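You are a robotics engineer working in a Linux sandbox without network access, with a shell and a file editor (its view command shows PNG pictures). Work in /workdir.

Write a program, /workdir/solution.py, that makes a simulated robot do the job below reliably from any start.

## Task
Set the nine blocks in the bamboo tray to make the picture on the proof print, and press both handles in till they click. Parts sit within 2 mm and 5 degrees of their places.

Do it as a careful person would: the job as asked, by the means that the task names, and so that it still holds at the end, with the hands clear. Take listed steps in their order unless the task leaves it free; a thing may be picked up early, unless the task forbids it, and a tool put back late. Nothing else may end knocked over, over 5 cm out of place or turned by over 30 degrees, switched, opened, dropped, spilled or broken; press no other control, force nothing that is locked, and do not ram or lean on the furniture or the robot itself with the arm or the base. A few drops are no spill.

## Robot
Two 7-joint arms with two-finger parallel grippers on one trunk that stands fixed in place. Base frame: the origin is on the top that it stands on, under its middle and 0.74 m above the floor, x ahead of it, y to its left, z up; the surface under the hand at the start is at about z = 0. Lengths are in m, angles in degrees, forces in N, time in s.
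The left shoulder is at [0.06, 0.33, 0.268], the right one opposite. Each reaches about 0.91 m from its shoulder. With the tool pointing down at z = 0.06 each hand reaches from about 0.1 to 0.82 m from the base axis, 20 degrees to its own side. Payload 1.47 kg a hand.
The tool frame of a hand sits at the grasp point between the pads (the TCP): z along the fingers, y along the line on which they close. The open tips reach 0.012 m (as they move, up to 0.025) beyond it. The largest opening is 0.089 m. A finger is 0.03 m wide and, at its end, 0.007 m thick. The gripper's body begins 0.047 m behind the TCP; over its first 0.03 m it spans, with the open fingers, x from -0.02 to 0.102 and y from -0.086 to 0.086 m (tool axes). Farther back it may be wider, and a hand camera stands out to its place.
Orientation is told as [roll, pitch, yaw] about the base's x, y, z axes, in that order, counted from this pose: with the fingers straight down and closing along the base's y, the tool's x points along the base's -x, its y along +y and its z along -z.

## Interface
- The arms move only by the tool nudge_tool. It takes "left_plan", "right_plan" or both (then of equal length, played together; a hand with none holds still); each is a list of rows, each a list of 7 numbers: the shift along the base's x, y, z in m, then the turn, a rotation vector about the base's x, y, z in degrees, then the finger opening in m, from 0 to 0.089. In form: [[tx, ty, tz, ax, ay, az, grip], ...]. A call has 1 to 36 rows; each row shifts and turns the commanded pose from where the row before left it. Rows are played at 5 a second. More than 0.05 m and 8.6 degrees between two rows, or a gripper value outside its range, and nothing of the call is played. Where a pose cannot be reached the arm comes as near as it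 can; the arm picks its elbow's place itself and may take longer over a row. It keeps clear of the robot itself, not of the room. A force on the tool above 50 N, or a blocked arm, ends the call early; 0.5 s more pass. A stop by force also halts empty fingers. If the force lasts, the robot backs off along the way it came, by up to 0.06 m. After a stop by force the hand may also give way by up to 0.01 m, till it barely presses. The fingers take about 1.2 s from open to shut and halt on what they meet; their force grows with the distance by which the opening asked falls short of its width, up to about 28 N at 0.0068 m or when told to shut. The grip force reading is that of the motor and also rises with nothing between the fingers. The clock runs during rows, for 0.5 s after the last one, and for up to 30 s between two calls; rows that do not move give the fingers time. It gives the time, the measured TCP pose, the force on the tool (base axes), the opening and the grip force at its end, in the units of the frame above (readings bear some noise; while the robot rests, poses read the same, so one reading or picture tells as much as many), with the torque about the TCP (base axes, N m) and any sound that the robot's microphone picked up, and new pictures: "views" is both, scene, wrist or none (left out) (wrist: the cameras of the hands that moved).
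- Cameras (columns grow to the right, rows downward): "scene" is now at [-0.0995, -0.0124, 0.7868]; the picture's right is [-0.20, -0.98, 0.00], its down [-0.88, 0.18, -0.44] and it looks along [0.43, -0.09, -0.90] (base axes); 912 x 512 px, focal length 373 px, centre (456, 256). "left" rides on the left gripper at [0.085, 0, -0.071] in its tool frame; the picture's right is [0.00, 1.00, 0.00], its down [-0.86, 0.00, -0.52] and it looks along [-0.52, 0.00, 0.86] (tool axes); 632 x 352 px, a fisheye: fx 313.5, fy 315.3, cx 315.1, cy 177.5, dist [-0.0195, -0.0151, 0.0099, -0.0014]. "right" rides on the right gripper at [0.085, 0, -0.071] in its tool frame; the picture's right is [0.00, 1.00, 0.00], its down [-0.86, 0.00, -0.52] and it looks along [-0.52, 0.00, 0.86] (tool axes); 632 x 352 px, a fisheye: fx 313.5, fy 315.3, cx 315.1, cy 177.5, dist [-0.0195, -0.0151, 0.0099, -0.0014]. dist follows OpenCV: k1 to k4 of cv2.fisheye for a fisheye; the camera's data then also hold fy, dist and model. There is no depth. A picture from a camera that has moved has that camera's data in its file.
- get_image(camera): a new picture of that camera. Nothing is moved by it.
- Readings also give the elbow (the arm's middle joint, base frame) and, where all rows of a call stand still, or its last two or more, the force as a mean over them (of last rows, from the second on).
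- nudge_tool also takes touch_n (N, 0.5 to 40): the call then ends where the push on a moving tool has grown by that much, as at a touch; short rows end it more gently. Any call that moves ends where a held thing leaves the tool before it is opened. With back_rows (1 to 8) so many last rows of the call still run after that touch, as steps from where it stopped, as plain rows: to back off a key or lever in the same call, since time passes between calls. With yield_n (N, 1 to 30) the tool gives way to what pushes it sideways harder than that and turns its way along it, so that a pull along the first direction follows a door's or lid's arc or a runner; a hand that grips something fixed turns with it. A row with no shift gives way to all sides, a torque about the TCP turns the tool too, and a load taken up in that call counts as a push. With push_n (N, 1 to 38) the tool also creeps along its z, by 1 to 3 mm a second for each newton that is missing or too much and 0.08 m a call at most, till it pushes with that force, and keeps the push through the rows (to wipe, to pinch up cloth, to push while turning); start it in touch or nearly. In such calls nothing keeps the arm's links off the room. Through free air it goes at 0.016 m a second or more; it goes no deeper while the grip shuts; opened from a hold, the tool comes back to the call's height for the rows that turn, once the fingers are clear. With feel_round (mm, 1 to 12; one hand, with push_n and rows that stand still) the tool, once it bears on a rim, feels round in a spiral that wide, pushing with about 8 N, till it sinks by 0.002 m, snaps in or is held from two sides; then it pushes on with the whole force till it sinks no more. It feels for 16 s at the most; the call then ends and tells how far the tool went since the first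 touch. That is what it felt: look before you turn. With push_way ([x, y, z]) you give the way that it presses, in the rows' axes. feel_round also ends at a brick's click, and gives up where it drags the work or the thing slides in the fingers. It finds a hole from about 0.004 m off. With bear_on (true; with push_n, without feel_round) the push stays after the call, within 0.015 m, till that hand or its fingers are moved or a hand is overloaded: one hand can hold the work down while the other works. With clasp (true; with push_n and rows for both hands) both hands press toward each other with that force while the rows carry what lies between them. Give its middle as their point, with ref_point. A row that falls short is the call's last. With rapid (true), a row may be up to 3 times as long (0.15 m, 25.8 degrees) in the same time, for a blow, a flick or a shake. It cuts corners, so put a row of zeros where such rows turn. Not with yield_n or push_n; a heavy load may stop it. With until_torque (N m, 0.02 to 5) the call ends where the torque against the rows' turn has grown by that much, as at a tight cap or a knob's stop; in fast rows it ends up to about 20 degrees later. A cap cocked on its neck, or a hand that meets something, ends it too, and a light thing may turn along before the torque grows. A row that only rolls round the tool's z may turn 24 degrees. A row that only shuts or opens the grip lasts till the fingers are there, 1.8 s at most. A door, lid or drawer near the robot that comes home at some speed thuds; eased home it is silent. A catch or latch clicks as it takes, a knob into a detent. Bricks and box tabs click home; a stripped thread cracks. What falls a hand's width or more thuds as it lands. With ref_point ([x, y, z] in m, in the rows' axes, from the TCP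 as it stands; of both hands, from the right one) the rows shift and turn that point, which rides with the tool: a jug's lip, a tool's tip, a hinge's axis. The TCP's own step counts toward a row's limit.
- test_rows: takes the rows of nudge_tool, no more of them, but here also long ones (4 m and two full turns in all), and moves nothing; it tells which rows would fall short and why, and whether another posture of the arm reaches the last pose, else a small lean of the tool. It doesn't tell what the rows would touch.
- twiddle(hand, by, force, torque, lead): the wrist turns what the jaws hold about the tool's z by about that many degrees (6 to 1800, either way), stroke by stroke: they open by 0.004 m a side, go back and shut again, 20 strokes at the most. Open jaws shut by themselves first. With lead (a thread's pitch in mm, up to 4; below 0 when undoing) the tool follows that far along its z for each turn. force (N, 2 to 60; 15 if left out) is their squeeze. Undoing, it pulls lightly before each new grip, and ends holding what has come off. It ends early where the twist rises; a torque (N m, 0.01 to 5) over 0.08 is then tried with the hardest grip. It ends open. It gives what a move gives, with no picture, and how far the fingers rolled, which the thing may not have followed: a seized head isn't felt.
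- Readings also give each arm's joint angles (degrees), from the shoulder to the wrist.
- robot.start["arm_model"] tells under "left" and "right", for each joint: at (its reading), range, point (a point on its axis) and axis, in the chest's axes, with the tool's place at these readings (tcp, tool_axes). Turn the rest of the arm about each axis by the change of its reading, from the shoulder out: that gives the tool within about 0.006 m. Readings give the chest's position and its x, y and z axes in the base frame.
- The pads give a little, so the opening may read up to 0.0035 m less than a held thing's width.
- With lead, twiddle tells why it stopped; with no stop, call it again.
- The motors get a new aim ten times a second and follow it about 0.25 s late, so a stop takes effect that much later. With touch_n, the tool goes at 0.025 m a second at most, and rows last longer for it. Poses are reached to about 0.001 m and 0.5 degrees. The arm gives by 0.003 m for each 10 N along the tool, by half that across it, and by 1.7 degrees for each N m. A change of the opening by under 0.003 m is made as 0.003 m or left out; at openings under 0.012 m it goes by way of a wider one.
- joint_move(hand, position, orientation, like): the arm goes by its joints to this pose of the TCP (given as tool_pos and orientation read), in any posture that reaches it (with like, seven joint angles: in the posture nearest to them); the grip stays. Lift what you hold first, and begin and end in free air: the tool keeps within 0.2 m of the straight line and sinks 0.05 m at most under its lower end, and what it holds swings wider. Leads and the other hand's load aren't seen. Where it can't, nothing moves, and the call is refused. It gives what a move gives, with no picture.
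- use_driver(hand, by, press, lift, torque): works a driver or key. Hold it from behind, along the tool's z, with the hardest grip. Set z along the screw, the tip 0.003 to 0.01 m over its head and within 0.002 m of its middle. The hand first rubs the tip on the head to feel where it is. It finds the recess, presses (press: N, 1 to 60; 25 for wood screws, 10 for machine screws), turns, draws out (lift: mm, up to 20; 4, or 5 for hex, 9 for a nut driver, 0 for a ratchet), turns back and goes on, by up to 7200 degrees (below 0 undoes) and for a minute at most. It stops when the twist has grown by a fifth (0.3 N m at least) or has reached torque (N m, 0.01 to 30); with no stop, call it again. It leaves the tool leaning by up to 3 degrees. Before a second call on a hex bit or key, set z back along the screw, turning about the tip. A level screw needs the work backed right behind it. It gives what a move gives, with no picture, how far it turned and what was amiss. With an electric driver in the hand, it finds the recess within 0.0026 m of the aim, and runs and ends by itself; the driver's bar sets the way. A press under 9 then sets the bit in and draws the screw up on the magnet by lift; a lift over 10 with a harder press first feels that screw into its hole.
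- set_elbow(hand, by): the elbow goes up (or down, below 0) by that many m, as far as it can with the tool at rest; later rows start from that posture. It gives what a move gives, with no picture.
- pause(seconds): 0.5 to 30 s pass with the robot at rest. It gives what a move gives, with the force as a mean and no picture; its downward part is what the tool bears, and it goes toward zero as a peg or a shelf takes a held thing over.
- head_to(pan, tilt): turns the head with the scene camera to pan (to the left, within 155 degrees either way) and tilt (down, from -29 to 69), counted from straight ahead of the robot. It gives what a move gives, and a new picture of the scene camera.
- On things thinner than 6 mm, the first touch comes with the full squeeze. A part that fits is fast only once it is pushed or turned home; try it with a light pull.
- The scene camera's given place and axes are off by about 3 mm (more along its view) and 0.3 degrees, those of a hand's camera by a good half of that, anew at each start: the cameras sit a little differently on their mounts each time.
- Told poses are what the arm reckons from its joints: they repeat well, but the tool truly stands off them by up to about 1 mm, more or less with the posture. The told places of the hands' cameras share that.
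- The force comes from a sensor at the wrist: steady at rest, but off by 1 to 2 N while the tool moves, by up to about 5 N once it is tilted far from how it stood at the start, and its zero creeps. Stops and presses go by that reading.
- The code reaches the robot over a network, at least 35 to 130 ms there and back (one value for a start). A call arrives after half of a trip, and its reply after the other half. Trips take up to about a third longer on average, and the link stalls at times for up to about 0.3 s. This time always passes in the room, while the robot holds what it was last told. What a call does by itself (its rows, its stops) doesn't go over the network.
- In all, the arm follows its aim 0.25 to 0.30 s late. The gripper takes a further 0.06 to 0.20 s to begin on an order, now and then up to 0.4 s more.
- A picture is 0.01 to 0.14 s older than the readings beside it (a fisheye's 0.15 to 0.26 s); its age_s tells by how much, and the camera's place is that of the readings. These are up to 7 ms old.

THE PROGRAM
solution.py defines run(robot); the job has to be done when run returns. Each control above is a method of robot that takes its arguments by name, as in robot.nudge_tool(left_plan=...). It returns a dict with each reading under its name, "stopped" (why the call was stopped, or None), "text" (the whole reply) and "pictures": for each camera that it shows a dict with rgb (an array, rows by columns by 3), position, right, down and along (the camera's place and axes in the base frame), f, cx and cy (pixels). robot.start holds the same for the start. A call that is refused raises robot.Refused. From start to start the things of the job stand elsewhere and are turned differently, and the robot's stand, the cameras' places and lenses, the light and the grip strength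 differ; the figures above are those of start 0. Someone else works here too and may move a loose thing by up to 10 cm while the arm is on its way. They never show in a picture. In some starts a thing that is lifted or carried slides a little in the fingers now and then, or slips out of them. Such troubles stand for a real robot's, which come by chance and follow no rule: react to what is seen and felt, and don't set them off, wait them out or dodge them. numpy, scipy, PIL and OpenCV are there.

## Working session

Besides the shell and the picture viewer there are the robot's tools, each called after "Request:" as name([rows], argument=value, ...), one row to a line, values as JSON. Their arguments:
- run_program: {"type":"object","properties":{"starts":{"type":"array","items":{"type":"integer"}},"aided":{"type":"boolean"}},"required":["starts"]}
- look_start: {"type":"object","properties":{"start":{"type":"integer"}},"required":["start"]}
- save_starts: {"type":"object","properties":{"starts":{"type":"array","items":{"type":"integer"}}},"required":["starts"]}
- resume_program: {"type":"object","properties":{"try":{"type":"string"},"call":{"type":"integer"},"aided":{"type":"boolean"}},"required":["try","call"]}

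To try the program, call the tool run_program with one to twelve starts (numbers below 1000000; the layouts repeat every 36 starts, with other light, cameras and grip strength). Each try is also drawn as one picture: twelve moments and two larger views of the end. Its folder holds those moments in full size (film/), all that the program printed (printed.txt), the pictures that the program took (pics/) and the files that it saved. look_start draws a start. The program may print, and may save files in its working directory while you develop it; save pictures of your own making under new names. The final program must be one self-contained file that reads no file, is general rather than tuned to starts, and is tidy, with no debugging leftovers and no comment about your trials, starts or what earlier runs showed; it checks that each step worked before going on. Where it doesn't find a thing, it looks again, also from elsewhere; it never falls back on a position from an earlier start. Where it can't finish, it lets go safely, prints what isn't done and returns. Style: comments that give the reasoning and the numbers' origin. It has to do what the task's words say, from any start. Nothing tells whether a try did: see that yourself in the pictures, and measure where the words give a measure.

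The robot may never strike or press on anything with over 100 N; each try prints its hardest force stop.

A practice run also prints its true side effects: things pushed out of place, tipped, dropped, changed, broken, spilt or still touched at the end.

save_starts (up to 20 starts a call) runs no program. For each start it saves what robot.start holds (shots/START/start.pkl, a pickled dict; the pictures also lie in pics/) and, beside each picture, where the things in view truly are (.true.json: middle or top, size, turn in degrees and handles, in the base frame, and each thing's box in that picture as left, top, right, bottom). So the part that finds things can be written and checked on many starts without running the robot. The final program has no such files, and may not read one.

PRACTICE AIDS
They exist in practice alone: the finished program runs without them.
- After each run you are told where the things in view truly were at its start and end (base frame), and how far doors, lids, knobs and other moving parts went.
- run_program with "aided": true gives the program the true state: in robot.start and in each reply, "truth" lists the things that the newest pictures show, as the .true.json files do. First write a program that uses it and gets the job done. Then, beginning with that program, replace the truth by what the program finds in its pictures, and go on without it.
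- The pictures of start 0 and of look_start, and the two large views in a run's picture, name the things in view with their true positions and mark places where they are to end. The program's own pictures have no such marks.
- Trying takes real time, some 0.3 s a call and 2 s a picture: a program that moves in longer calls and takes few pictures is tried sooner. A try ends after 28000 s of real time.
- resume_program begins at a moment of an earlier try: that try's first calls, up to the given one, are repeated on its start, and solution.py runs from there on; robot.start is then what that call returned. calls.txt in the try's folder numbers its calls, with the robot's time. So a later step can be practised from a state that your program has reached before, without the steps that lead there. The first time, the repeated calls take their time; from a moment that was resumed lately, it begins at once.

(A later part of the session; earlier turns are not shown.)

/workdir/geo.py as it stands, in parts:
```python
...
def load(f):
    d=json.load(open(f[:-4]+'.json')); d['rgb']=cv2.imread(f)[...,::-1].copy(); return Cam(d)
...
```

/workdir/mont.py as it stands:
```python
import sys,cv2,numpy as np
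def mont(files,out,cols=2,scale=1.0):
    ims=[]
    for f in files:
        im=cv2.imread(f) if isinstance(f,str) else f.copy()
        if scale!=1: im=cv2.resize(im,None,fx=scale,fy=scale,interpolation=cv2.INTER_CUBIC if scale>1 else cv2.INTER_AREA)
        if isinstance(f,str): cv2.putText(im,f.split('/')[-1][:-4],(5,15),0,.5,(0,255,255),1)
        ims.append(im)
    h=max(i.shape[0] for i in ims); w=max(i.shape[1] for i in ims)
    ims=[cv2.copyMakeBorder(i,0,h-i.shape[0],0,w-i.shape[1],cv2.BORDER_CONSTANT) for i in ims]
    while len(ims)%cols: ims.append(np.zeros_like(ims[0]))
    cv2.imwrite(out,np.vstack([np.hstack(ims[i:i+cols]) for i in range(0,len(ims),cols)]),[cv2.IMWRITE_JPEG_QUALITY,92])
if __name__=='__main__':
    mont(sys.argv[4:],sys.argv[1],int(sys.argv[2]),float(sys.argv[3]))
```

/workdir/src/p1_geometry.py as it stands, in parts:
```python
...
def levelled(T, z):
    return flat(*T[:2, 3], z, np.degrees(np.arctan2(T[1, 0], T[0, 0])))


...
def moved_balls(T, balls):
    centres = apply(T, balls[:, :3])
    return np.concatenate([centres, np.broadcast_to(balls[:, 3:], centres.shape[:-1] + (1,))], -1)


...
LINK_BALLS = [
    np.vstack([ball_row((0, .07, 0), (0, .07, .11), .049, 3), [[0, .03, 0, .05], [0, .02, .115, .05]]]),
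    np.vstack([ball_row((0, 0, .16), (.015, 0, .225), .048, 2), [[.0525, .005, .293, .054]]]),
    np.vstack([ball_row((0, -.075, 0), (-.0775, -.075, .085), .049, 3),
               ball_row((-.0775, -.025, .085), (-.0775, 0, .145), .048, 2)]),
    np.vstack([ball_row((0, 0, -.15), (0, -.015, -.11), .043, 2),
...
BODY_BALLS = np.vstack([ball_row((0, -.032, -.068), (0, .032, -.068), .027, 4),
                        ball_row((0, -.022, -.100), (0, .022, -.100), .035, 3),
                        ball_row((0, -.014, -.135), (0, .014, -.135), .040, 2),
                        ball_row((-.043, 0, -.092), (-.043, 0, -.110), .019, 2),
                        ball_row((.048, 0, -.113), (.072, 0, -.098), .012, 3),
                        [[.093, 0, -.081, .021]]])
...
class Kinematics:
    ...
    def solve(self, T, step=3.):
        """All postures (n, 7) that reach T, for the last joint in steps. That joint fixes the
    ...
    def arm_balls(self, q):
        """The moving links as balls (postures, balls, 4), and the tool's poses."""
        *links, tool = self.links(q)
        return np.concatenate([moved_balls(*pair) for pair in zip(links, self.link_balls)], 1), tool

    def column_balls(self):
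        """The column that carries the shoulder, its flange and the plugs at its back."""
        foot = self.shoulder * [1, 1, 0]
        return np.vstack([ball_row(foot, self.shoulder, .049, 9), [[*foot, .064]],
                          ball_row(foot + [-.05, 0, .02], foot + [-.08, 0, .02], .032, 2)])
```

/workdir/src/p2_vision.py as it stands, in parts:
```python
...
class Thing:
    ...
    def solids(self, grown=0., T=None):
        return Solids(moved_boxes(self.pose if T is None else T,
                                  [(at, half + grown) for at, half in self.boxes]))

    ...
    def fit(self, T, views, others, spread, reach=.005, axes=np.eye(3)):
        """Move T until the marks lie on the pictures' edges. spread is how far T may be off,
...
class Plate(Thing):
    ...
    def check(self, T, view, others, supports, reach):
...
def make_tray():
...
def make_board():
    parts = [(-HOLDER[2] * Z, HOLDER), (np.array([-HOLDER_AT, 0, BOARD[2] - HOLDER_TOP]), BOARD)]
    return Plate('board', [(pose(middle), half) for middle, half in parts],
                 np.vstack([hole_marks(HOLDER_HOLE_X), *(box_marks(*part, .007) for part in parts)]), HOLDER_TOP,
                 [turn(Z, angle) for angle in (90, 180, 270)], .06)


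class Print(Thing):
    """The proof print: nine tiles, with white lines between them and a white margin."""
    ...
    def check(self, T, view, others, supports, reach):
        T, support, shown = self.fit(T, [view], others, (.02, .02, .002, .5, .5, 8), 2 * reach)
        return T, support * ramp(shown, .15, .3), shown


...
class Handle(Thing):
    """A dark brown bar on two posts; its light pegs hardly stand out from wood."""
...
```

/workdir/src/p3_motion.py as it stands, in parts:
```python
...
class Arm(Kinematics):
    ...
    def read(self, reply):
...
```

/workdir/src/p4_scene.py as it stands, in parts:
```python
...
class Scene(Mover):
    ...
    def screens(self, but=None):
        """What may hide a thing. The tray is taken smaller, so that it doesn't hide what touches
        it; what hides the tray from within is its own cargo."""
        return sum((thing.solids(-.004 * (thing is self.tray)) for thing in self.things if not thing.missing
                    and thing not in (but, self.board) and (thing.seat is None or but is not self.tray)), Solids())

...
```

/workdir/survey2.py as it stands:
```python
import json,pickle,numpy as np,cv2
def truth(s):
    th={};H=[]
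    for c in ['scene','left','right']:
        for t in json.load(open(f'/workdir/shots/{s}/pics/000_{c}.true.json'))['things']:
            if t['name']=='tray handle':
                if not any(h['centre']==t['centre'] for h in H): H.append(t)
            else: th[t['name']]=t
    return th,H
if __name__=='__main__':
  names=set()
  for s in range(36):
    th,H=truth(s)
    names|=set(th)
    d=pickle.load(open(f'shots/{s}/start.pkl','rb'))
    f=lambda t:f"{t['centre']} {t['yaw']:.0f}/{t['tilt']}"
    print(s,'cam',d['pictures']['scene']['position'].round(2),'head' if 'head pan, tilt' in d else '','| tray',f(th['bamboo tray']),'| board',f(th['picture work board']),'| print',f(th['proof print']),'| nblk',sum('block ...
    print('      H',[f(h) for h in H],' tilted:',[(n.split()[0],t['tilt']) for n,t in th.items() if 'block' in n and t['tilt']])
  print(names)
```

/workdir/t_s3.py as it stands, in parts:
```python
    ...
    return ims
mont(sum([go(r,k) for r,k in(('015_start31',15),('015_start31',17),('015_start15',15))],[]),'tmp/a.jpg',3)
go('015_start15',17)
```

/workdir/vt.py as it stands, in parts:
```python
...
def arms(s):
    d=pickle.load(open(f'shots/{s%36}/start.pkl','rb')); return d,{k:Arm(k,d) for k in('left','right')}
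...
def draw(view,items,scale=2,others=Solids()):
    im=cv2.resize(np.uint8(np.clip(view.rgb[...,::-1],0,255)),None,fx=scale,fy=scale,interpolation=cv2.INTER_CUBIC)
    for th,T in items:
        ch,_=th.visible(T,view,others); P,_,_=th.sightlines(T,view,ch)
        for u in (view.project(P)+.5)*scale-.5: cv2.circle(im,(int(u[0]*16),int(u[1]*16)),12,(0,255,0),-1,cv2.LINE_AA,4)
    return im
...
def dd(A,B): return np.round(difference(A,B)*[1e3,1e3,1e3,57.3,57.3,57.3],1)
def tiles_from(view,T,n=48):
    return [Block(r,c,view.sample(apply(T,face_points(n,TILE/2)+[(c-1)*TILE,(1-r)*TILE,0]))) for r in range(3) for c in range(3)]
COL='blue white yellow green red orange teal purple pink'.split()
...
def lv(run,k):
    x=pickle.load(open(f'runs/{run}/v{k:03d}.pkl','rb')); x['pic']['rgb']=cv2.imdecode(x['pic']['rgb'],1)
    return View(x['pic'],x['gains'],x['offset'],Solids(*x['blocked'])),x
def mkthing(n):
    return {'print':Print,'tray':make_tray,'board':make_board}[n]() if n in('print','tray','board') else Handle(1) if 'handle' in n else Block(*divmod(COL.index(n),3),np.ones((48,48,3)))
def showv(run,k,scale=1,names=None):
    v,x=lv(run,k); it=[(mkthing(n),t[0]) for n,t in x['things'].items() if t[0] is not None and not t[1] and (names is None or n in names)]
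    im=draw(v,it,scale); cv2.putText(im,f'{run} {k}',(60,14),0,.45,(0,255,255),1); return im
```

```bash
cd /workdir; grep -v '^ *[0-9.]* view .*s$' runs/017_start0/log.txt | cut -c1-230 | grep -n -E 'PICK|TROUBLE|call [0-9]+ [a-z_]+ [A-Za-z]|LOST|SEAT|INSPECT|MOVED' | cut -c1-200 | grep -v ' view .* found' | head -100
```

```text
9:  68.8 == PICK teal
10:  81.5 view 12 call 44 right eye [ 0.291 -0.556  0.134] 0.4s LOST teal
21: 133.7   SEAT teal err -0.0 -0.9 -0.5 yaw -1.1 tilt 0
22: 135.2 == PICK green
29: 179.8   SEAT green err -0.1 -0.6 -0.5 yaw -0.1 tilt 0
30: 181.2 == PICK blue
32: 212.3   TROUBLE joint_move was refused: it found no way there; nothing moved
34: 215.4   call 141 nudge_tool None ["right hand out of reach, approached as far as the arm can: row 9 (row 9: the arm would meet the robot's body; short by 0.007 m and 3.0 degrees)"]
35: 215.4   TROUBLE the right arm stopped on its way: None
37: 231.4   TROUBLE the block in row 1, column 1 slipped out of the fingers
39: 237.2 == PICK orange
49: 284.3   SEAT orange err -0.3 -1.4 -0.5 yaw 0.1 tilt 0
50: 285.8 == PICK white
57: 327.5   SEAT white err -0.8 -0.2 -0.3 yaw 0.2 tilt 0
58: 328.8 == PICK red
60: 347.3   TROUBLE the block in row 2, column 2 slipped out of the fingers
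62: 353.6 == PICK yellow
69: 407.5   SEAT yellow err 0.1 -0.2 -0.2 yaw 0.2 tilt 0
70: 409.0 == PICK pink
72: 431.5   TROUBLE joint_move was refused: it found no way there; nothing moved
74: 438.2   TROUBLE the block in row 3, column 3 slipped out of the fingers
76: 443.4 == PICK purple
80: 480.0   TROUBLE the tray is not where it was
82: 496.9 == PICK blue
92: 541.8   SEAT blue err 0.5 0.1 -0.6 yaw 0.2 tilt 0
93: 543.4 == PICK red
103: 595.8   SEAT red err 0.6 0.2 -0.8 yaw 0.2 tilt 0
104: 597.5 == PICK purple
108: 631.0   TROUBLE the tray is not where it was
110: 646.2 == PICK purple
114: 674.3   TROUBLE the tray is not where it was
116: 674.3   TROUBLE the block in row 3, column 2 slipped out of the fingers
118: 679.9 == PICK purple
122: 706.9   TROUBLE the tray is not where it was
124: 722.1 == PICK purple
128: 751.0   TROUBLE the tray is not where it was
130: 751.0   TROUBLE the block in row 3, column 2 slipped out of the fingers
132: 757.1 == PICK purple
136: 784.9   TROUBLE the tray is not where it was
138: 800.5 == PICK purple
142: 829.0   TROUBLE the tray is not where it was
144: 845.0 == PICK purple
153: 884.7   TROUBLE the block in row 3, column 2 slipped out of the fingers
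154: 887.4 == PICK pink
155: 901.7 view 98 call 628 right eye [ 0.426 -0.27   0.18 ] 1.2s MOVED 10 pink(0.3336 -0.2936 0.0315 y19.6 t9.0)err 0.6 0.4 0.5 yaw 0.6 tilt 10
157: 919.8 view 100 call 640 right eye [ 0.201 -0.22   0.168] 0.5s MOVED 8 board(0.2579 -0.3315 0.0210 y-90.4 t0.0)
164: 938.2   SEAT pink err 0.6 0.4 -0.4 yaw 0.2 tilt 0
165: 939.7 == INSPECT
166: 942.9 == PICK purple
173: 978.8   SEAT purple err -1.6 -0.4 -0.4 yaw 0.1 tilt 0
174: 980.2 == INSPECT
177: 982.9 == PICK handle 1
180:1003.0   TROUBLE joint_move was refused: it found no way there; nothing moved
182:1003.0   TROUBLE the handle 1 slipped out of the fingers
184:1013.5 == PICK handle 2
189:1058.5   TROUBLE the right arm came out in another posture
190:1060.8   TROUBLE the right arm came out in another posture
193:1091.9   TROUBLE the handle 2 is not seen in the fingers
195:1113.2 == PICK handle 1
207:1201.1   call 819 nudge_tool stopped in row 9 (left hand): the force on the tool changed by as much as was asked; the commanded pose now lies on the row's line, as far along as the tool got ['hear
208:1201.1   SEAT handle 1 err -2.2 0.7 0.1 yaw 0.3 tilt 0
209:1202.1 == PICK handle 2
217:1265.4   call 864 nudge_tool stopped in row 13 (left hand): the force on the tool changed by as much as was asked; the commanded pose now lies on the row's line, as far along as the tool got ['hea
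218:1265.4   SEAT handle 2 err 0.9 -0.1 0.1 yaw 0.2 tilt 0
219:1268.8 == INSPECT
```

```bash
cd /workdir; for s in 0 9 13; do echo == $s; grep -B1 'tray is not where' runs/017_start$s/log.txt | grep view | cut -c1-150 | head -12; done; grep -n -i 'above 50\|force on the tool\b.*\(above\|over\)' runs/017_start*/log.txt | cut -c1-300
```

```text
== 0
 480.0 view 54 call 330 left eye [0.207 0.036 0.126] 0.1s
 631.0 view 70 call 442 left eye [0.208 0.036 0.125] 0.0s
 674.3 view 74 call 471 left eye [0.207 0.036 0.124] 0.0s
 706.9 view 79 call 497 left eye [0.205 0.035 0.125] 0.0s
 751.0 view 83 call 526 left eye [0.206 0.036 0.124] 0.0s
 784.9 view 88 call 552 left eye [0.205 0.035 0.124] 0.0s
 829.0 view 92 call 581 left eye [0.205 0.037 0.125] 0.1s
== 9
 174.7 view 23 call 119 right eye [0.252 0.074 0.126] 0.7s LOST tray
 332.5 view 41 call 249 right eye [ 0.31  -0.159  0.183] 1.1s LOST tray found blue(0.3112 0.1137 0.0171 y-0.2 t0.7)err 1.2 -0.3 0.1 yaw -0.2 tilt 0
 433.9 view 51 call 314 left eye [ 0.282 -0.133  0.125] 0.4s
 498.8 view 58 call 361 left eye [ 0.39 -0.14  0.13] 1.2s LOST tray MOVED 9 yellow(0.3710 -0.0186 0.0272 y-1.4 t0.9)err -0.0 -0.6 0.2 yaw -0.4 tilt 1
 556.1 view 64 call 401 left eye [ 0.286 -0.014  0.126] 1.2s LOST tray
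 928.5 view 135 call 661 right eye [ 0.458 -0.073  0.183] 2.1s LOST tray MOVED 20 yellow(0.1916 0.1287 0.0179 y149.0 t1.3)err -17.4 14.7 -11.1 yaw -2.
1092.8 view 147 call 757 right eye [ 0.248 -0.032  0.215] 1.6s LOST tray
1192.8 view 157 call 812 right eye [ 0.162 -0.011  0.184] 2.2s LOST tray MOVED 15 yellow(0.2092 0.1130 0.0295 y150.8 t0.7)err 0.2 -1.0 0.5 yaw -0.2 ti
1328.8 view 171 call 908 left eye [ 0.283 -0.073  0.185] 1.0s found red(0.3037 -0.0749 0.0320 y-0.8 t5.6)err -2.3 1.1 2.0 yaw -0.8 tilt 6 LOST purple
1400.2 view 181 call 950 left eye [0.308 0.044 0.202] 1.4s LOST tray
1461.6 view 188 call 988 right eye [ 0.307 -0.047  0.183] 1.2s LOST tray
1504.6 view 192 call 1013 right eye [ 0.307 -0.017  0.201] 1.1s
== 13
 488.2 view 57 call 377 left eye [0.317 0.186 0.127] 0.1s
 635.1 view 73 call 472 left eye [0.316 0.187 0.127] 0.1s
 911.0 view 105 call 674 left eye [0.317 0.19  0.125] 0.1s
1049.7 view 125 call 781 left eye [0.316 0.187 0.125] 0.1s
1102.6 view 130 call 816 left eye [0.293 0.039 0.127] 0.2s
1195.1 view 142 call 878 left eye [0.314 0.189 0.124] 0.1s
1371.1 view 164 call 1015 left eye [0.231 0.103 0.184] 1.3s LOST tray
1420.5 view 169 call 1044 left eye [ 0.374 -0.016  0.087] 0.2s
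1465.1 view 173 call 1073 left eye [0.377 0.192 0.124] 0.1s
1503.8 view 177 call 1100 left eye [0.376 0.187 0.127] 0.1s
1543.8 view 181 call 1127 left eye [0.377 0.188 0.128] 0.1s
1583.3 view 185 call 1154 left eye [0.377 0.187 0.126] 0.1s
```

```bash
cd /workdir; export OMP_NUM_THREADS=1; cat > tmp/m.py <<'E'
import sys; sys.path.insert(0,'/workdir')
from vt import *
def sv(run,k,scale=1):
    v,x=lv(run,k); it=[(mkthing(n),t[0]) for n,t in x['things'].items() if t[0] is not None and n=='tray']
    im=draw(v,it,scale); cv2.putText(im,f'{run} {k}',(60,14),0,.45,(0,255,255),1); return im
mont([sv(*a) for a in [('017_start0',54),('017_start9',23),('017_start9',41),('017_start9',51),('017_start9',58),('017_start13',57),('017_start13',130),('017_start13',164),('017_start13',169)]],'tmp/a.jpg',3)
E
python3 tmp/m.py; grep -n 'call [0-9]* nudge_tool' runs/017_start*/log.txt | grep -v 'heard\|short' | cut -c1-260 | head
```

```text
runs/017_start9/log.txt:118: 396.3   call 287 nudge_tool stopped in row 1 (left hand): the arm was blocked (hand on the robot's body); the commanded pose is now the measured one []
```

View /workdir/tmp/a.jpg

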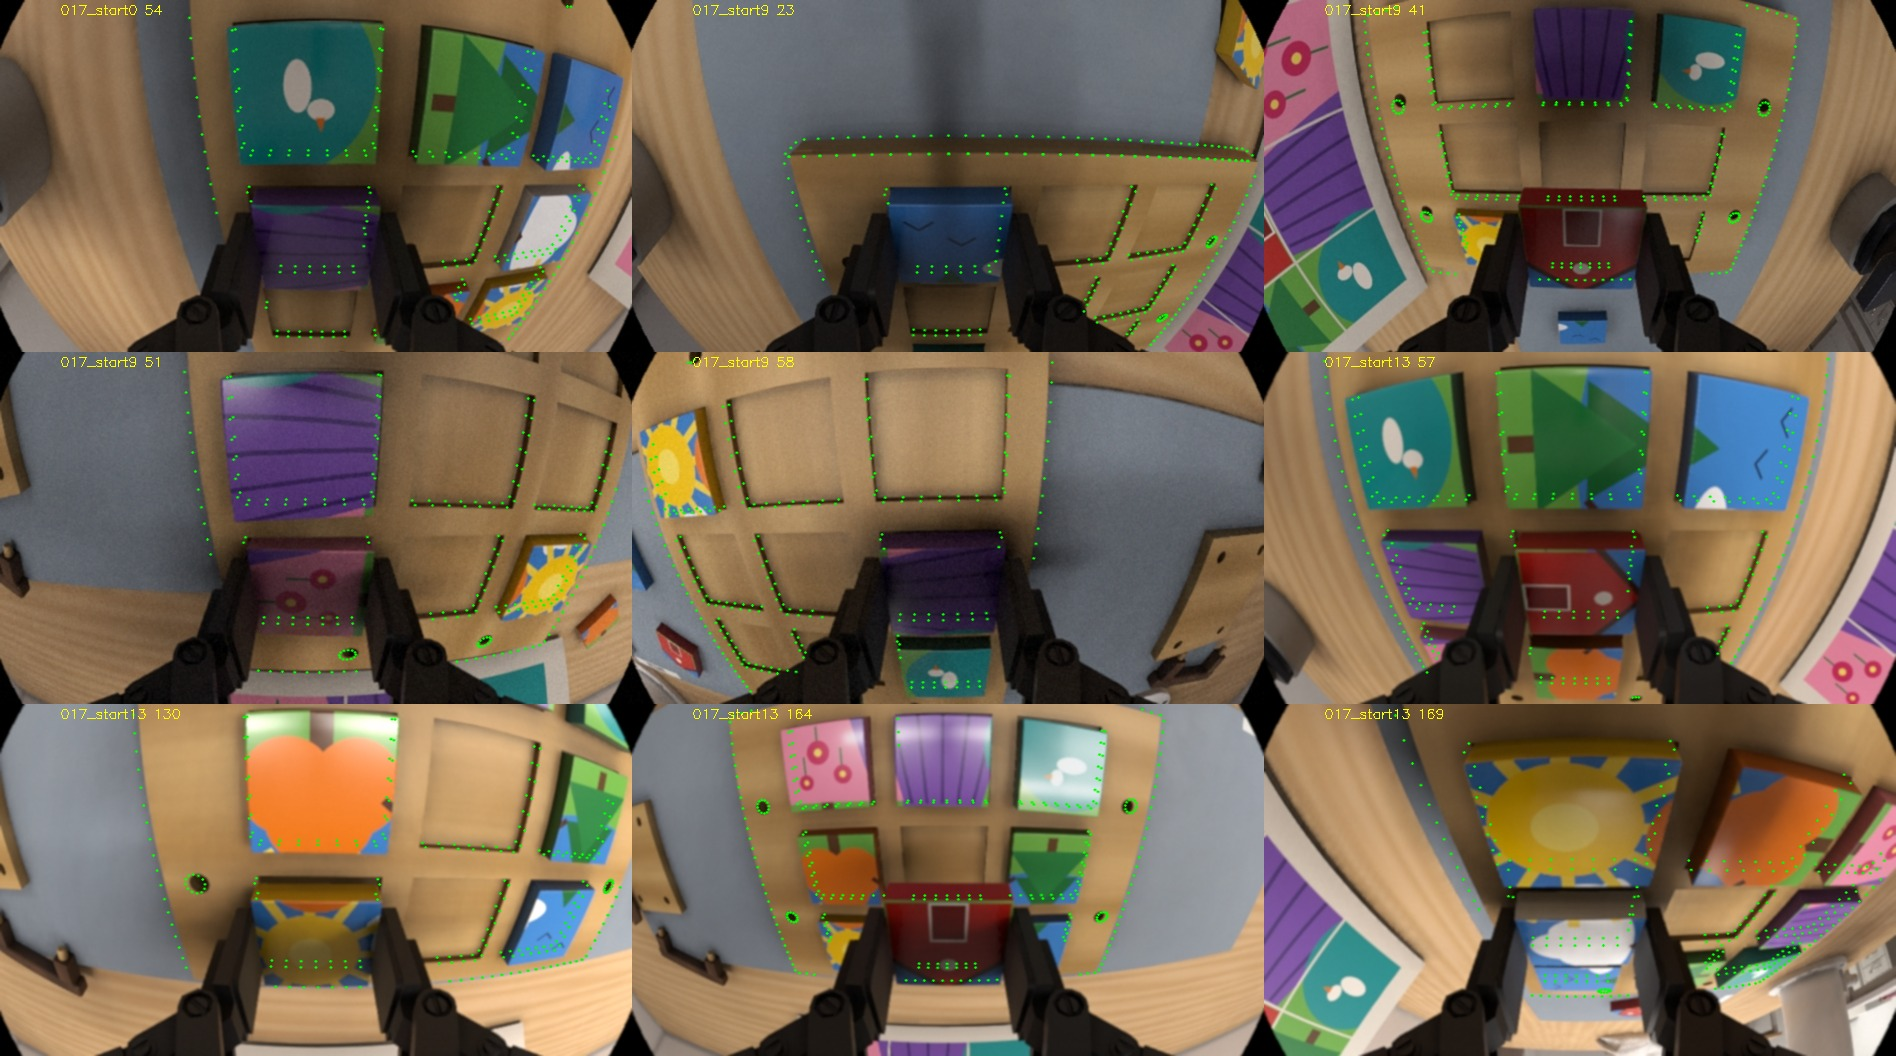

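```bash
cd /workdir; export OMP_NUM_THREADS=1; cat > rp.py <<'E'
from vt import *
exec(compile(open('/workdir/src/p4_scene.py').read(),'p4','exec'))
def scene_at(run,k,prev=True):
    """A Scene with the state before view k (poses from view k-1, seats and loads from k)."""
    v,x=lv(run,k); p=pickle.load(open(f'/workdir/runs/{run}/v{max(k-1,0):03d}.pkl','rb')) if prev else x
    s=Scene.__new__(Scene); s.print,s.tray,s.board=Print(),make_tray(),make_board(); s.handles=[Handle(1),Handle(2)]
    s.tiles=get_tiles(run)
    names=dict(zip(['print','tray','board']+COL+['handle 1','handle 2'],s.things))
    for n,t in names.items():
        if n in x['things']:
            t.pose,t.missing,t.in_hand,t.seat=x['things'][n]
            if t.in_hand is None and t.seat is None and n in p['things'] and p['things'][n][0] is not None and p['things'][n][2] is None: t.pose,t.missing=p['things'][n][:2]
    s.tray.cargo=[b for t in s.things if t.seat is not None for b in t.solids(.0015,t.seat).boxes]
    return s,v,x,names
_T={}
def get_tiles(run):
    if run not in _T:
        for k in range(2,12):
            v,x=lv(run,k+1)
            if 'pink' in x['things']: break
        v,x=lv(run,k); _T[run]=(v,x['things']['print'][0])
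    return {(i//3,i%3):b for i,b in enumerate(tiles_from(*_T[run]))}
def tr(x,name):
    return [t for t in x['truth'] or [] if t['name']==name]
E
cat > tmp/m.py <<'E'
import sys; sys.path.insert(0,'/workdir')
from rp import *
for a in [('017_start0',54),('017_start9',5),('017_start9',12),('017_start9',23),('017_start9',41),('017_start9',51),('017_start9',58),('017_start9',64),('017_start9',135),('017_start9',147),('017_start13',57),('017_start13',130),('017_start13',164),('017_start13',169)]:
    s,v,x,N=scene_at(*a); t=s.tray
    if t.pose is None: continue
    T,sup,sh=t.fit(levelled(t.pose,t.height),[v],s.screens(t),(.02,.02,.0003,.2,.2,5),.004)
    T2,sup2,sh2=t.fit(T,[v],s.screens(t),(.02,.02,.003,2,2,5),.002)
    g=tr(x,'bamboo tray')
    print(a,'sup %.2f shown %.2f q %.2f'%(sup,sh,t.check(t.pose,v,s.screens(t),None,.004)[1]),'free: sup %.2f'%sup2,dd(T,T2),[(np.round(q['centre'],4),q['tilt']) for q in g])
E
python3 tmp/m.py
```

```text
('017_start0', 54) sup 0.85 shown 0.22 q 0.39 free: sup 0.90 [ 0.  -0.2 -0.4 -0.2 -0.1  0.3] [(array([ 0.265, -0.049,  0.019]), 0)]
('017_start9', 5) sup 0.76 shown 0.15 q 0.01 free: sup 0.79 [-0.3  0.5 -0.1  0.6 -0.  -0. ] [(array([ 0.309, -0.076,  0.018]), 1)]
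('017_start9', 12) sup 0.63 shown 0.27 q 0.48 free: sup 0.86 [ 1.1  1.2 -1.8  0.2  0.4  0.2] [(array([ 0.309, -0.076,  0.018]), 1)]
('017_start9', 23) sup 0.52 shown 0.59 q 0.52 free: sup 0.85 [ 3.7 -1.2 -1.8 -0.3  0.6 -0.3] [(array([ 0.309, -0.076,  0.018]), 1)]
('017_start9', 41) sup 0.51 shown 0.57 q 0.51 free: sup 0.96 [ 1.   0.9 -1.7  0.3  0.7  0.5] [(array([ 0.309, -0.076,  0.018]), 1)]
('017_start9', 51) sup 0.59 shown 0.35 q 0.59 free: sup 0.74 [ 0.1  0.4  0.2 -0.4  0.4 -0.1] [(array([ 0.309, -0.075,  0.018]), 1)]
('017_start9', 58) sup 0.59 shown 0.45 q 0.59 free: sup 0.95 [-0.9  0.8 -1.6  0.   0.9 -0. ] [(array([ 0.309, -0.075,  0.018]), 1)]
('017_start9', 64) sup 0.57 shown 0.49 q 0.57 free: sup 0.92 [ 0.6 -0.8 -1.1 -0.4  0.6 -0.3] [(array([ 0.309, -0.076,  0.018]), 1)]
('017_start9', 135) sup 0.58 shown 0.64 q 0.58 free: sup 0.93 [-0.3 -1.1 -1.7  0.   0.8 -0.2] [(array([ 0.309, -0.076,  0.018]), 1)]
('017_start9', 147) sup 0.55 shown 0.74 q 0.55 free: sup 0.91 [ 2.3  0.5 -1.9 -0.1  0.5  0.1] [(array([ 0.309, -0.076,  0.018]), 1)]
('017_start13', 57) sup 0.60 shown 0.25 q 0.40 free: sup 0.94 [ 1.6 -1.8 -1.4 -0.   0.2 -0.1] [(array([0.315, 0.1  , 0.019]), 0)]
('017_start13', 130) sup 0.60 shown 0.39 q 0.60 free: sup 0.66 [ 0.1  0.4 -0.4 -0.4 -0.5 -0.2] [(array([0.315, 0.1  , 0.019]), 0)]
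('017_start13', 164) sup 0.51 shown 0.50 q 0.51 free: sup 0.89 [ 0.  -1.5 -1.5  0.2  0.1  0. ] [(array([0.315, 0.1  , 0.019]), 0)]
('017_start13', 169) sup 0.57 shown 0.23 q 0.29 free: sup 0.64 [-0.6  1.5 -0.5 -0.   0.   0.6] [(array([0.315, 0.1  , 0.019]), 0)]
```

```bash
cd /workdir; for s in 0 9 13; do d=runs/017_start$s; cat $d/printed.txt | tail -3 | cut -c1-300; ls $d | grep -v '^v[0-9]' | tr '\n' ' '; stat -c '%y' $d/v000.pkl $d/log.txt; wc -l $d/calls.txt; done; du -sh runs; df -h /workdir | tail -1; nproc
```

```text
Done: the nine blocks make the picture, and both handles have clicked home.
views 131 real 1314 {'joint_move was refused: it found no way there; nothing moved': 3, 'the right arm stopped on its way: None': 1, 'the block slipped out of the fingers': 6, 'the tray is not where it was': 7, 'the handle slipped out of the fingers': 1, 'the right arm came out in another posture': 
calls.txt film film.png log.txt pics printed.txt solution.py 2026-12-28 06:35:56.587542330 +0000
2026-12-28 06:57:39.359303842 +0000
872 runs/017_start0/calls.txt
Not done: not in place: block in row 1, column 2, block in row 2, column 1, block in row 2, column 2, handle 1, handle 2.
views 801 real 7106 {'a finger landed on something beside the block': 4, 'joint_move was refused: it found no way there; nothing moved': 19, 'the tray is not where it was': 46, 'the block does not go in': 17, 'the block slipped out of the fingers': 8, 'the left arm came out in another posture': 7, '
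calls.txt film film.png log.txt pics printed.txt solution.py 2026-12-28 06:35:57.657426426 +0000
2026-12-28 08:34:10.723515511 +0000
4061 runs/017_start9/calls.txt
Not done: not in place: block in row 1, column 2, handle 1, handle 2.
views 455 real 4104 {'joint_move was refused: it found no way there; nothing moved': 3, 'the block does not go in': 5, 'a finger landed on something beside the block': 1, 'the tray is not where it was': 46, 'the block is not seen in the fingers': 3, 'the block slipped out of the fingers': 7, 'there 
calls.txt film film.png log.txt pics printed.txt solution.py 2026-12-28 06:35:56.099256208 +0000
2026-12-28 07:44:06.079405694 +0000
2653 runs/017_start13/calls.txt
1.4G	runs
/dev/vda        252G  2.9G   79G   4% /
2
```

```bash
cd /workdir; head -c 1500 runs/017_start0/calls.txt; echo; awk '{print $2}' runs/017_start0/calls.txt | sort | uniq -c | sort -rn | head; grep -n -i 'force' runs/017_start0/calls.txt | grep -v 'as much as was asked' | head -5 | cut -c1-300; grep -n -i 'force' runs/017_start13/calls.txt | grep -v 'as much as was asked' | head -5 | cut -c1-300
```

```text
1 11.3 s nudge_tool
2 12.4 s nudge_tool
3 14.3 s joint_move
4 15.7 s joint_move
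5 17.9 s joint_move
6 19.3 s joint_move
7 20.4 s pause
8 20.5 s get_image
9 25.8 s joint_move
10 26.9 s pause
11 27.0 s get_image
12 31.9 s joint_move
13 33.3 s joint_move
14 34.7 s joint_move
15 35.8 s pause
16 35.9 s get_image
17 43.2 s joint_move
18 44.3 s pause
19 44.4 s get_image
20 47.6 s joint_move
21 48.7 s pause
22 48.8 s get_image
23 52.3 s joint_move
24 53.4 s pause
25 53.5 s get_image
26 57.2 s joint_move
27 58.7 s joint_move
28 59.8 s pause
29 59.9 s get_image
30 63.5 s joint_move
31 64.6 s pause
32 64.7 s get_image
33 67.7 s joint_move
34 68.8 s pause
35 68.9 s get_image
36 70.8 s joint_move
37 73.4 s joint_move
38 76.0 s joint_move
39 77.5 s nudge_tool
40 78.6 s pause
41 78.7 s get_image
42 80.4 s nudge_tool
43 81.5 s pause
44 81.6 s get_image
45 83.5 s nudge_tool
46 85.6 s joint_move
47 86.7 s pause
48 86.8 s get_image
49 89.7 s joint_move
50 90.5 s nudge_tool
51 91.6 s pause
52 91.7 s get_image
53 93.5 s nudge_tool
54 94.6 s pause
55 94.7 s get_image
56 95.6 s nudge_tool
57 97.8 s nudge_tool
58 99.3 s nudge_tool
59 100.5 s nudge_tool
60 102.3 s nudge_tool
61 104.3 s joint_move
62 105.8 s joint_move
63 108.1 s joint_move
64 109.2 s pause
65 109.3 s get_image
66 112.1 s nudge_tool
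67 113.8 s nudge_tool
68 114.7 s nudge_tool
69 115.5 s nudge_tool
70 116.8 s nudge_tool
71 117.9 s pause
72 118.0 s get_image
73 119.0 s nudge_tool
74 119.8 s nudge_tool
75 120.6 s nudge_tool
76 121.4 s nu
      2 905.2
      2 297.4
      2 237.2
      2 1233.8
      1 999.7
      1 997.9
      1 995.7
      1 994.6
      1 994.5
      1 993.4
```

```bash
cd /workdir; sed -n 1,130p runs/017_start9/log.txt | grep -v ' view .*s$' | cut -c1-190 | sed 's/found //g' | grep -v '^ *[0-9.]* view [0-9] ' | head -120
```

```text
  66.9 == PICK teal
  77.0   close_on right teal (0.4037 -0.2577 0.0121 y-6.6 t14.7) err -0.3 -0.7 0.1 yaw 0.4 tilt 15 cost 0 yaw 90 lean 0 at [0.    0.    0.022] open 0.060
  91.0   in hand change [-0.3 -0.1  0.7 -0.1 -0.6  0.1] err 0.7 0.5 -0.7 yaw 0.2 tilt 1 tray (0.3089 -0.0762 0.0265 y-2.0 t0.1)
  99.0   touch z 0.0549 off [ 0.3  0.2 -1.1 -0.  -0.3 -0.3] F [-0.1  0.  -0.1] True
 100.0   in hand change [ 2.5  0.3 -2.2 -0.   1.8  0. ] err -2.0 0.0 0.9 yaw -0.3 tilt 1 tray (0.3094 -0.0768 0.0267 y-2.1 t0.3)
 100.0   OFF [ 1.99 -3.56 -0.66 -0.2  -1.54  0.26] height 0.0
 105.1   touch z 0.0546 off [ 0.3  0.1  0.3 -0.5 -0.  -0.3] F [ 0.  -0.3 -0.2] True
 106.4   in hand change [-1.5  0.1  1.3 -0.1 -1.2  0.1] err -0.8 0.5 0.1 yaw -0.5 tilt 1 tray (0.3084 -0.0766 0.0266 y-2.0 t0.2)
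 106.4   OFF [-1.64  0.   -0.39  0.45  1.31  0.48] height 0.0
 111.6   touch z 0.0538 off [ 0.2  0.4 -0.5 -0.  -0.  -0.3] F [-0.4  0.3  0.3] True
 112.7   in hand change [ 0.1 -0.  -0.4 -0.   0.9  0. ] err -1.6 0.8 0.8 yaw -0.3 tilt 1 tray (0.3083 -0.0766 0.0265 y-2.2 t0.1)
 112.7   OFF [-1.23 -0.04  0.68  0.02 -0.98  0.08] height 0.0
 118.4   touch z 0.0513 off [ 0.1  0.1 -3.2  0.3 -0.  -0.1] F [ 0.  -0.5  1. ] True
 122.3   SEAT teal err -1.2 -0.2 -0.2 yaw -0.2 tilt 1
 123.9 == PICK green
 135.7   close_on right green (0.1180 -0.2304 0.0124 y102.8 t14.1) err 1.0 0.6 0.4 yaw -0.2 tilt 15 cost 136 yaw 180 lean 12 at [-0.    -0.013  0.024] open 0.060
 139.0   TROUBLE a finger landed on something beside the block in row 2, column 1
 140.6 == PICK blue
 148.3   close_on right blue (0.1313 -0.1187 0.0164 y-34.4 t19.7) err 0.3 1.3 0.4 yaw -0.4 tilt 20 cost 0 yaw -0 lean 0 at [0.    0.    0.022] open 0.060
 156.3   TROUBLE joint_move was refused: it no way there; nothing moved
 156.3   REFUSED 108 joint_move joint_move was refused: it no way there; nothing moved {'position': array([0.174, 0.134, 0.18 ]), 'orientation': array([ -10.94 ,   39.927, -108.779]), 
 167.0   in hand change [-0.7 -0.2  0.5  0.1  0.  -0.2] err 0.0 0.8 0.0 yaw 0.2 tilt 1 tray (0.3072 -0.0745 0.0266 y-1.2 t0.3)
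 173.7   touch z 0.0565 off [-0.4  0.1  0.4  0.  -0.  -0.1] F [ 0.5 -0.4  0.7] True
 174.7 view 23 call 119 right eye [0.252 0.074 0.126] 0.7s LOST tray
 174.7   TROUBLE the tray is not where it was
 174.7   SET ASIDE blue
 191.4 view 24 call 127 right eye [0.335 0.034 0.298] 0.2s tray(0.3072 -0.0745 0.0266 y-1.2 t0.3)err -1.8 1.5 0.6 yaw -0.2 tilt 1
 191.4 == PICK yellow
 197.9   close_on right yellow (0.4086 0.0880 0.0118 y-106.4 t11.5) err -0.4 0.0 -0.2 yaw -0.4 tilt 12 cost 0 yaw 180 lean 0 at [0.    0.    0.022] open 0.060
 215.8   in hand change [-0.9 -0.5  3.1  0.   2.1 -0.1] err 1.0 0.3 -0.3 yaw -0.1 tilt 2 tray (0.3105 -0.0753 0.0269 y-1.6 t0.1)
 223.0   touch z 0.0567 off [-0.1 -0.4 -1.7  0.1 -0.  -0.3] F [ 0.1 -0.6  0.6] True
 224.1   in hand change [ 0.3  0.1 -0.5 -0.   0.4  0. ] err 0.6 -0.4 -0.2 yaw 0.5 tilt 0 tray (0.3103 -0.0759 0.0268 y-1.8 t0.1)
 224.1   OFF [ 2.59  0.85 -0.3   0.52  0.21 -0.27] height 0.0
 229.3   touch z 0.0557 off [-0.1 -0.1 -0.9  0.1 -0.1  0.4] F [-0.1 -0.8  0.3] True
 230.3   in hand change [-1.1 -0.2  1.3 -0.  -0.1  0. ] err 1.3 -0.9 -0.4 yaw 0.0 tilt 0 tray (0.3105 -0.0760 0.0268 y-1.8 t0.1)
 230.3   OFF [ 0.1   0.09  0.93 -0.08  0.09  0.12] height 0.0
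 235.4   touch z 0.0555 off [-0.5 -1.  -1.1  0.1 -0.1 -0.1] F [-0.3 -0.7  0.3] True
 236.5   in hand change [ 1.   0.2 -0.7 -0.   0.9  0.1] err 0.8 -2.7 2.3 yaw -0.1 tilt 0 tray (0.3105 -0.0759 0.0268 y-1.9 t0.1)
 236.5   OFF [0.69 1.48 0.84 0.85 0.03 0.19] height 0.0
 241.1   touch z 0.0566 off [-0.1  0.1  0.2 -0.5 -0.  -0.2] F [ 0.2 -0.5  0.5] True
 242.2   in hand change [-1.5 -0.2  1.3 -0.  -0.9  0. ] err 0.6 -0.4 0.6 yaw -0.1 tilt 1 tray (0.3104 -0.0757 0.0268 y-1.9 t0.1)
 242.2   OFF [-0.3  -0.05 -0.04 -0.31  0.05  0.22] height 0.0
 247.1   touch z 0.0560 off [-0.3 -0.1 -0.5 -0.1  0.3  0.3] F [-0.1 -0.6  0.4] True
 249.9   TROUBLE the block in row 1, column 3 does not go in
 250.8 == PICK purple
 261.0   close_on right purple (0.0227 0.1122 0.0059 y-45.8 t0.3) err -0.3 0.2 -0.1 yaw 0.2 tilt 0 cost 0 yaw 90 lean 0 at [0.    0.    0.022] open 0.060
 273.0   in hand change [ 0.1 -0.5  1.  -0.  -0.8  0. ] err 0.4 -0.3 -0.5 yaw 0.3 tilt 0 tray (0.3086 -0.0766 0.0268 y-1.9 t0.2)
 280.1   touch z 0.0554 off [-0.3  0.1 -1.   0.1 -0.1 -0.1] F [ 0.3 -0.5  0.4] True
 281.2   in hand change [ 0.1 -0.1  0.   0.   0.4 -0.2] err 0.2 -0.0 -0.1 yaw 0.1 tilt 1 tray (0.3090 -0.0772 0.0268 y-1.8 t0.3)
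 281.2   OFF [ 2.02 -3.12 -0.15 -0.19 -0.21  0.02] height 0.0
 286.5   touch z 0.0548 off [ 0.5 -0.3 -0.5  0.2  0.2  0.1] F [-0.2 -0.3  0.5] True
 287.5   in hand change [-0.3  0.8  0.9 -0.   0.2 -0. ] err -0.3 0.4 -0.2 yaw 0.3 tilt 1 tray (0.3088 -0.0768 0.0268 y-1.8 t0.3)
 287.5   OFF [ 0.09 -0.18  0.38 -0.19 -0.36 -0.06] height 0.0
 292.5   touch z 0.0551 off [ 0.2 -0.2 -0.1  0.2  0.1  0.1] F [-0.1 -0.8  0.3] True
 293.6   in hand change [-1.4 -0.2  1.1 -0.  -0.2  0.1] err -0.4 -0.1 -0.0 yaw 0.2 tilt 1 tray (0.3092 -0.0767 0.0267 y-1.8 t0.3)
 293.6   OFF [-0.59  0.46  0.19 -0.13  0.15 -0.  ] height 0.0
 298.4   touch z 0.0553 off [ 0.7 -0.2  0.  -0.2  0.2 -0.1] F [ 0.1 -0.4  0.2] True
 299.5   in hand change [-1.2  0.   1.1 -0.  -0.1  0. ] err 0.2 0.1 -0.1 yaw 0.1 tilt 1 tray (0.3091 -0.0768 0.0267 y-1.9 t0.3)
 299.5   OFF [-0.99  0.17  0.02  0.1  -0.1   0.06] height 0.0
 304.6   touch z 0.0549 off [-0.7 -0.1 -0.4 -0.2  0.1 -0.1] F [ 0.  -0.4  0.4] True
 307.3   TROUBLE the block in row 3, column 2 does not go in
 308.4 == PICK red
 316.4 view 39 call 237 right eye [0.307 0.15  0.179] 0.8s LOST blue
 319.8   close_on right red (0.2312 0.1323 0.0178 y102.6 t1.7) err 1.2 1.3 0.8 yaw -1.4 tilt 0 cost 0 yaw 180 lean 0 at [0.    0.    0.022] open 0.060
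 332.5 view 41 call 249 right eye [ 0.31  -0.159  0.183] 1.1s LOST tray blue(0.3112 0.1137 0.0171 y-0.2 t0.7)err 1.2 -0.3 0.1 yaw -0.2 tilt 0
 332.5   TROUBLE the tray is not where it was
 332.5   SET ASIDE red
 350.9 view 42 call 256 right eye [ 0.417 -0.112  0.297] 0.5s tray(0.3092 -0.0741 0.0267 y-1.5 t0.1)err 0.2 1.9 0.7 yaw -0.5 tilt 1
 350.9 == PICK orange
 368.4   close_on left orange (0.4591 0.2382 0.0068 y-151.9 t1.3) err -0.9 1.2 0.8 yaw 0.1 tilt 0 cost 0 yaw 180 lean 0 at [0.    0.    0.022] open 0.060
 375.9   TROUBLE the block in row 2, column 3 slipped out of the fingers
 381.4 view 45 call 276 left eye [0.536 0.028 0.299] 0.8s orange(0.4606 0.1260 0.0068 y137.2 t1.8)err -0.4 -1.0 0.8 yaw -0.8 tilt 0
 381.4 == PICK white
 393.3   close_on left white (0.1920 0.2834 0.0170 y80.1 t0.5) err 1.0 -1.6 0.0 yaw 0.1 tilt 0 cost 0 yaw 90 lean 0 at [0.    0.    0.022] open 0.060
 395.7   TROUBLE a finger landed on something beside the block in row 1, column 2
 396.3   call 287 nudge_tool stopped in row 1 (left hand): the arm was blocked (hand on the robot's body); the commanded pose is now the measured one []
 396.3 == PICK pink
 403.7   close_on left pink (0.2705 0.2915 0.0178 y108.8 t2.0) err 1.5 -1.5 0.8 yaw -0.2 tilt 0 cost 0 yaw 90 lean 0 at [0.    0.    0.022] open 0.060
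 414.0   TROUBLE joint_move was refused: it no way there; nothing moved
 414.0   REFUSED 302 joint_move joint_move was refused: it no way there; nothing moved {'position': array([ 0.478, -0.164,  0.192]), 'orientation': array([-30.931, -46.1  ,  16.43 ]), 
 420.7   TROUBLE the left arm came out in another posture
 424.9   in hand change [-0.7  0.2  0.6 -0.  -0.6  0.2] err -1.6 -0.6 0.7 yaw -0.8 tilt 2 tray (0.3073 -0.0774 0.0267 y-1.9 t0.2)
 432.9   touch z 0.0521 off [ 0.5 -0.9 -3.9  0.   0.  -0.3] F [0.  0.  1.1] True
 433.9   TROUBLE the tray is not where it was
```

```bash
cd /workdir; export OMP_NUM_THREADS=1; sed -n 108,120p runs/017_start9/log.txt | cut -c1-200; cat > tmp/m.py <<'E'
import sys; sys.path.insert(0,'/workdir')
from rp import *
np.set_printoptions(precision=5)
v,x=lv('017_start9',47); print(x['tool']); print(x['truth'][0])
b=x['blocked'][1]; own=b[-sum(len(l) for l in LINK_BALLS):]
hand=moved_balls(x['tool'],BODY_BALLS)
d,A=arms(9); a=A['left']
for name,B in (('own links',own[:len(LINK_BALLS[0])+len(LINK_BALLS[1])+len(LINK_BALLS[2])]),('column',a.column_balls())):
    for dz in (0,-.03):
        h=hand+[0,0,dz,0]; g=cdist(h[:,:3],B[:,:3])-h[:,3:]-B[:,3]; i,j=np.unravel_index(g.argmin(),g.shape); print(name,dz,g.min(),BODY_BALLS[i],B[j])
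q=a.solve(x['tool'],1); L,_=a.arm_balls(q); k=np.abs(L-own).max((1,2)).argmin(); print(q[k], a.low,a.high)
mont([showv('017_start9',k) for k in (46,47,14,15)],'tmp/a.jpg',2)
E
python3 tmp/m.py
```

```text
 365.7 view 43 call 264 left eye [0.419 0.311 0.178] 0.2s
 368.4 view 44 call 267 left eye [0.421 0.317 0.129] 0.1s
 368.4   close_on left orange (0.4591 0.2382 0.0068 y-151.9 t1.3) err -0.9 1.2 0.8 yaw 0.1 tilt 0 cost 0 yaw 180 lean 0 at [0.    0.    0.022] open 0.060
 375.9   TROUBLE the block in row 2, column 3 slipped out of the fingers
 381.4 view 45 call 276 left eye [0.536 0.028 0.299] 0.8s found orange(0.4606 0.1260 0.0068 y137.2 t1.8)err -0.4 -1.0 0.8 yaw -0.8 tilt 0
 381.4 == PICK white
 390.8 view 46 call 281 left eye [0.18  0.2   0.178] 0.1s
 393.3 view 47 call 284 left eye [0.179 0.198 0.141] 0.1s
 393.3   close_on left white (0.1920 0.2834 0.0170 y80.1 t0.5) err 1.0 -1.6 0.0 yaw 0.1 tilt 0 cost 0 yaw 90 lean 0 at [0.    0.    0.022] open 0.060
 395.7   TROUBLE a finger landed on something beside the block in row 1, column 2
 396.3   call 287 nudge_tool stopped in row 1 (left hand): the arm was blocked (hand on the robot's body); the commanded pose is now the measured one []
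 396.3 == PICK pink
 401.1 view 48 call 292 left eye [0.291 0.211 0.18 ] 0.1s
[[-0.16331 -0.98651 -0.01149  0.1929 ]
 [-0.98648  0.16312  0.01605  0.2821 ]
 [-0.01396  0.01396 -0.99981  0.0706 ]
 [ 0.       0.       0.       1.     ]]
{'name': 'bamboo tray', 'centre': [0.309, -0.076, 0.018], 'size': [0.248, 0.196, 0.016], 'yaw': -1.0, 'tilt': 1, 'foot_top_z': [0.008, 0.027]}
own links 0 0.08080354996304705 [ 0.     0.014 -0.135  0.04 ] [0.03552 0.34724 0.2681  0.05   ]
own links -0.03 0.09388503099981187 [ 0.     0.014 -0.135  0.04 ] [0.03552 0.34724 0.2681  0.05   ]
column 0 0.03517198760766631 [ 0.     0.032 -0.068  0.027] [0.06    0.3299  0.13405 0.049  ]
column -0.03 0.035384727422833995 [ 0.     0.032 -0.068  0.027] [0.06    0.3299  0.10054 0.049  ]
[ 125.60965   36.61367 -126.44647  168.13495 -138.45828  -44.45664   41.     ] [-175. -116. -175.   -3. -175.  -95. -175.] [175. 118. 175. 181. 175. 178. 175.]
```

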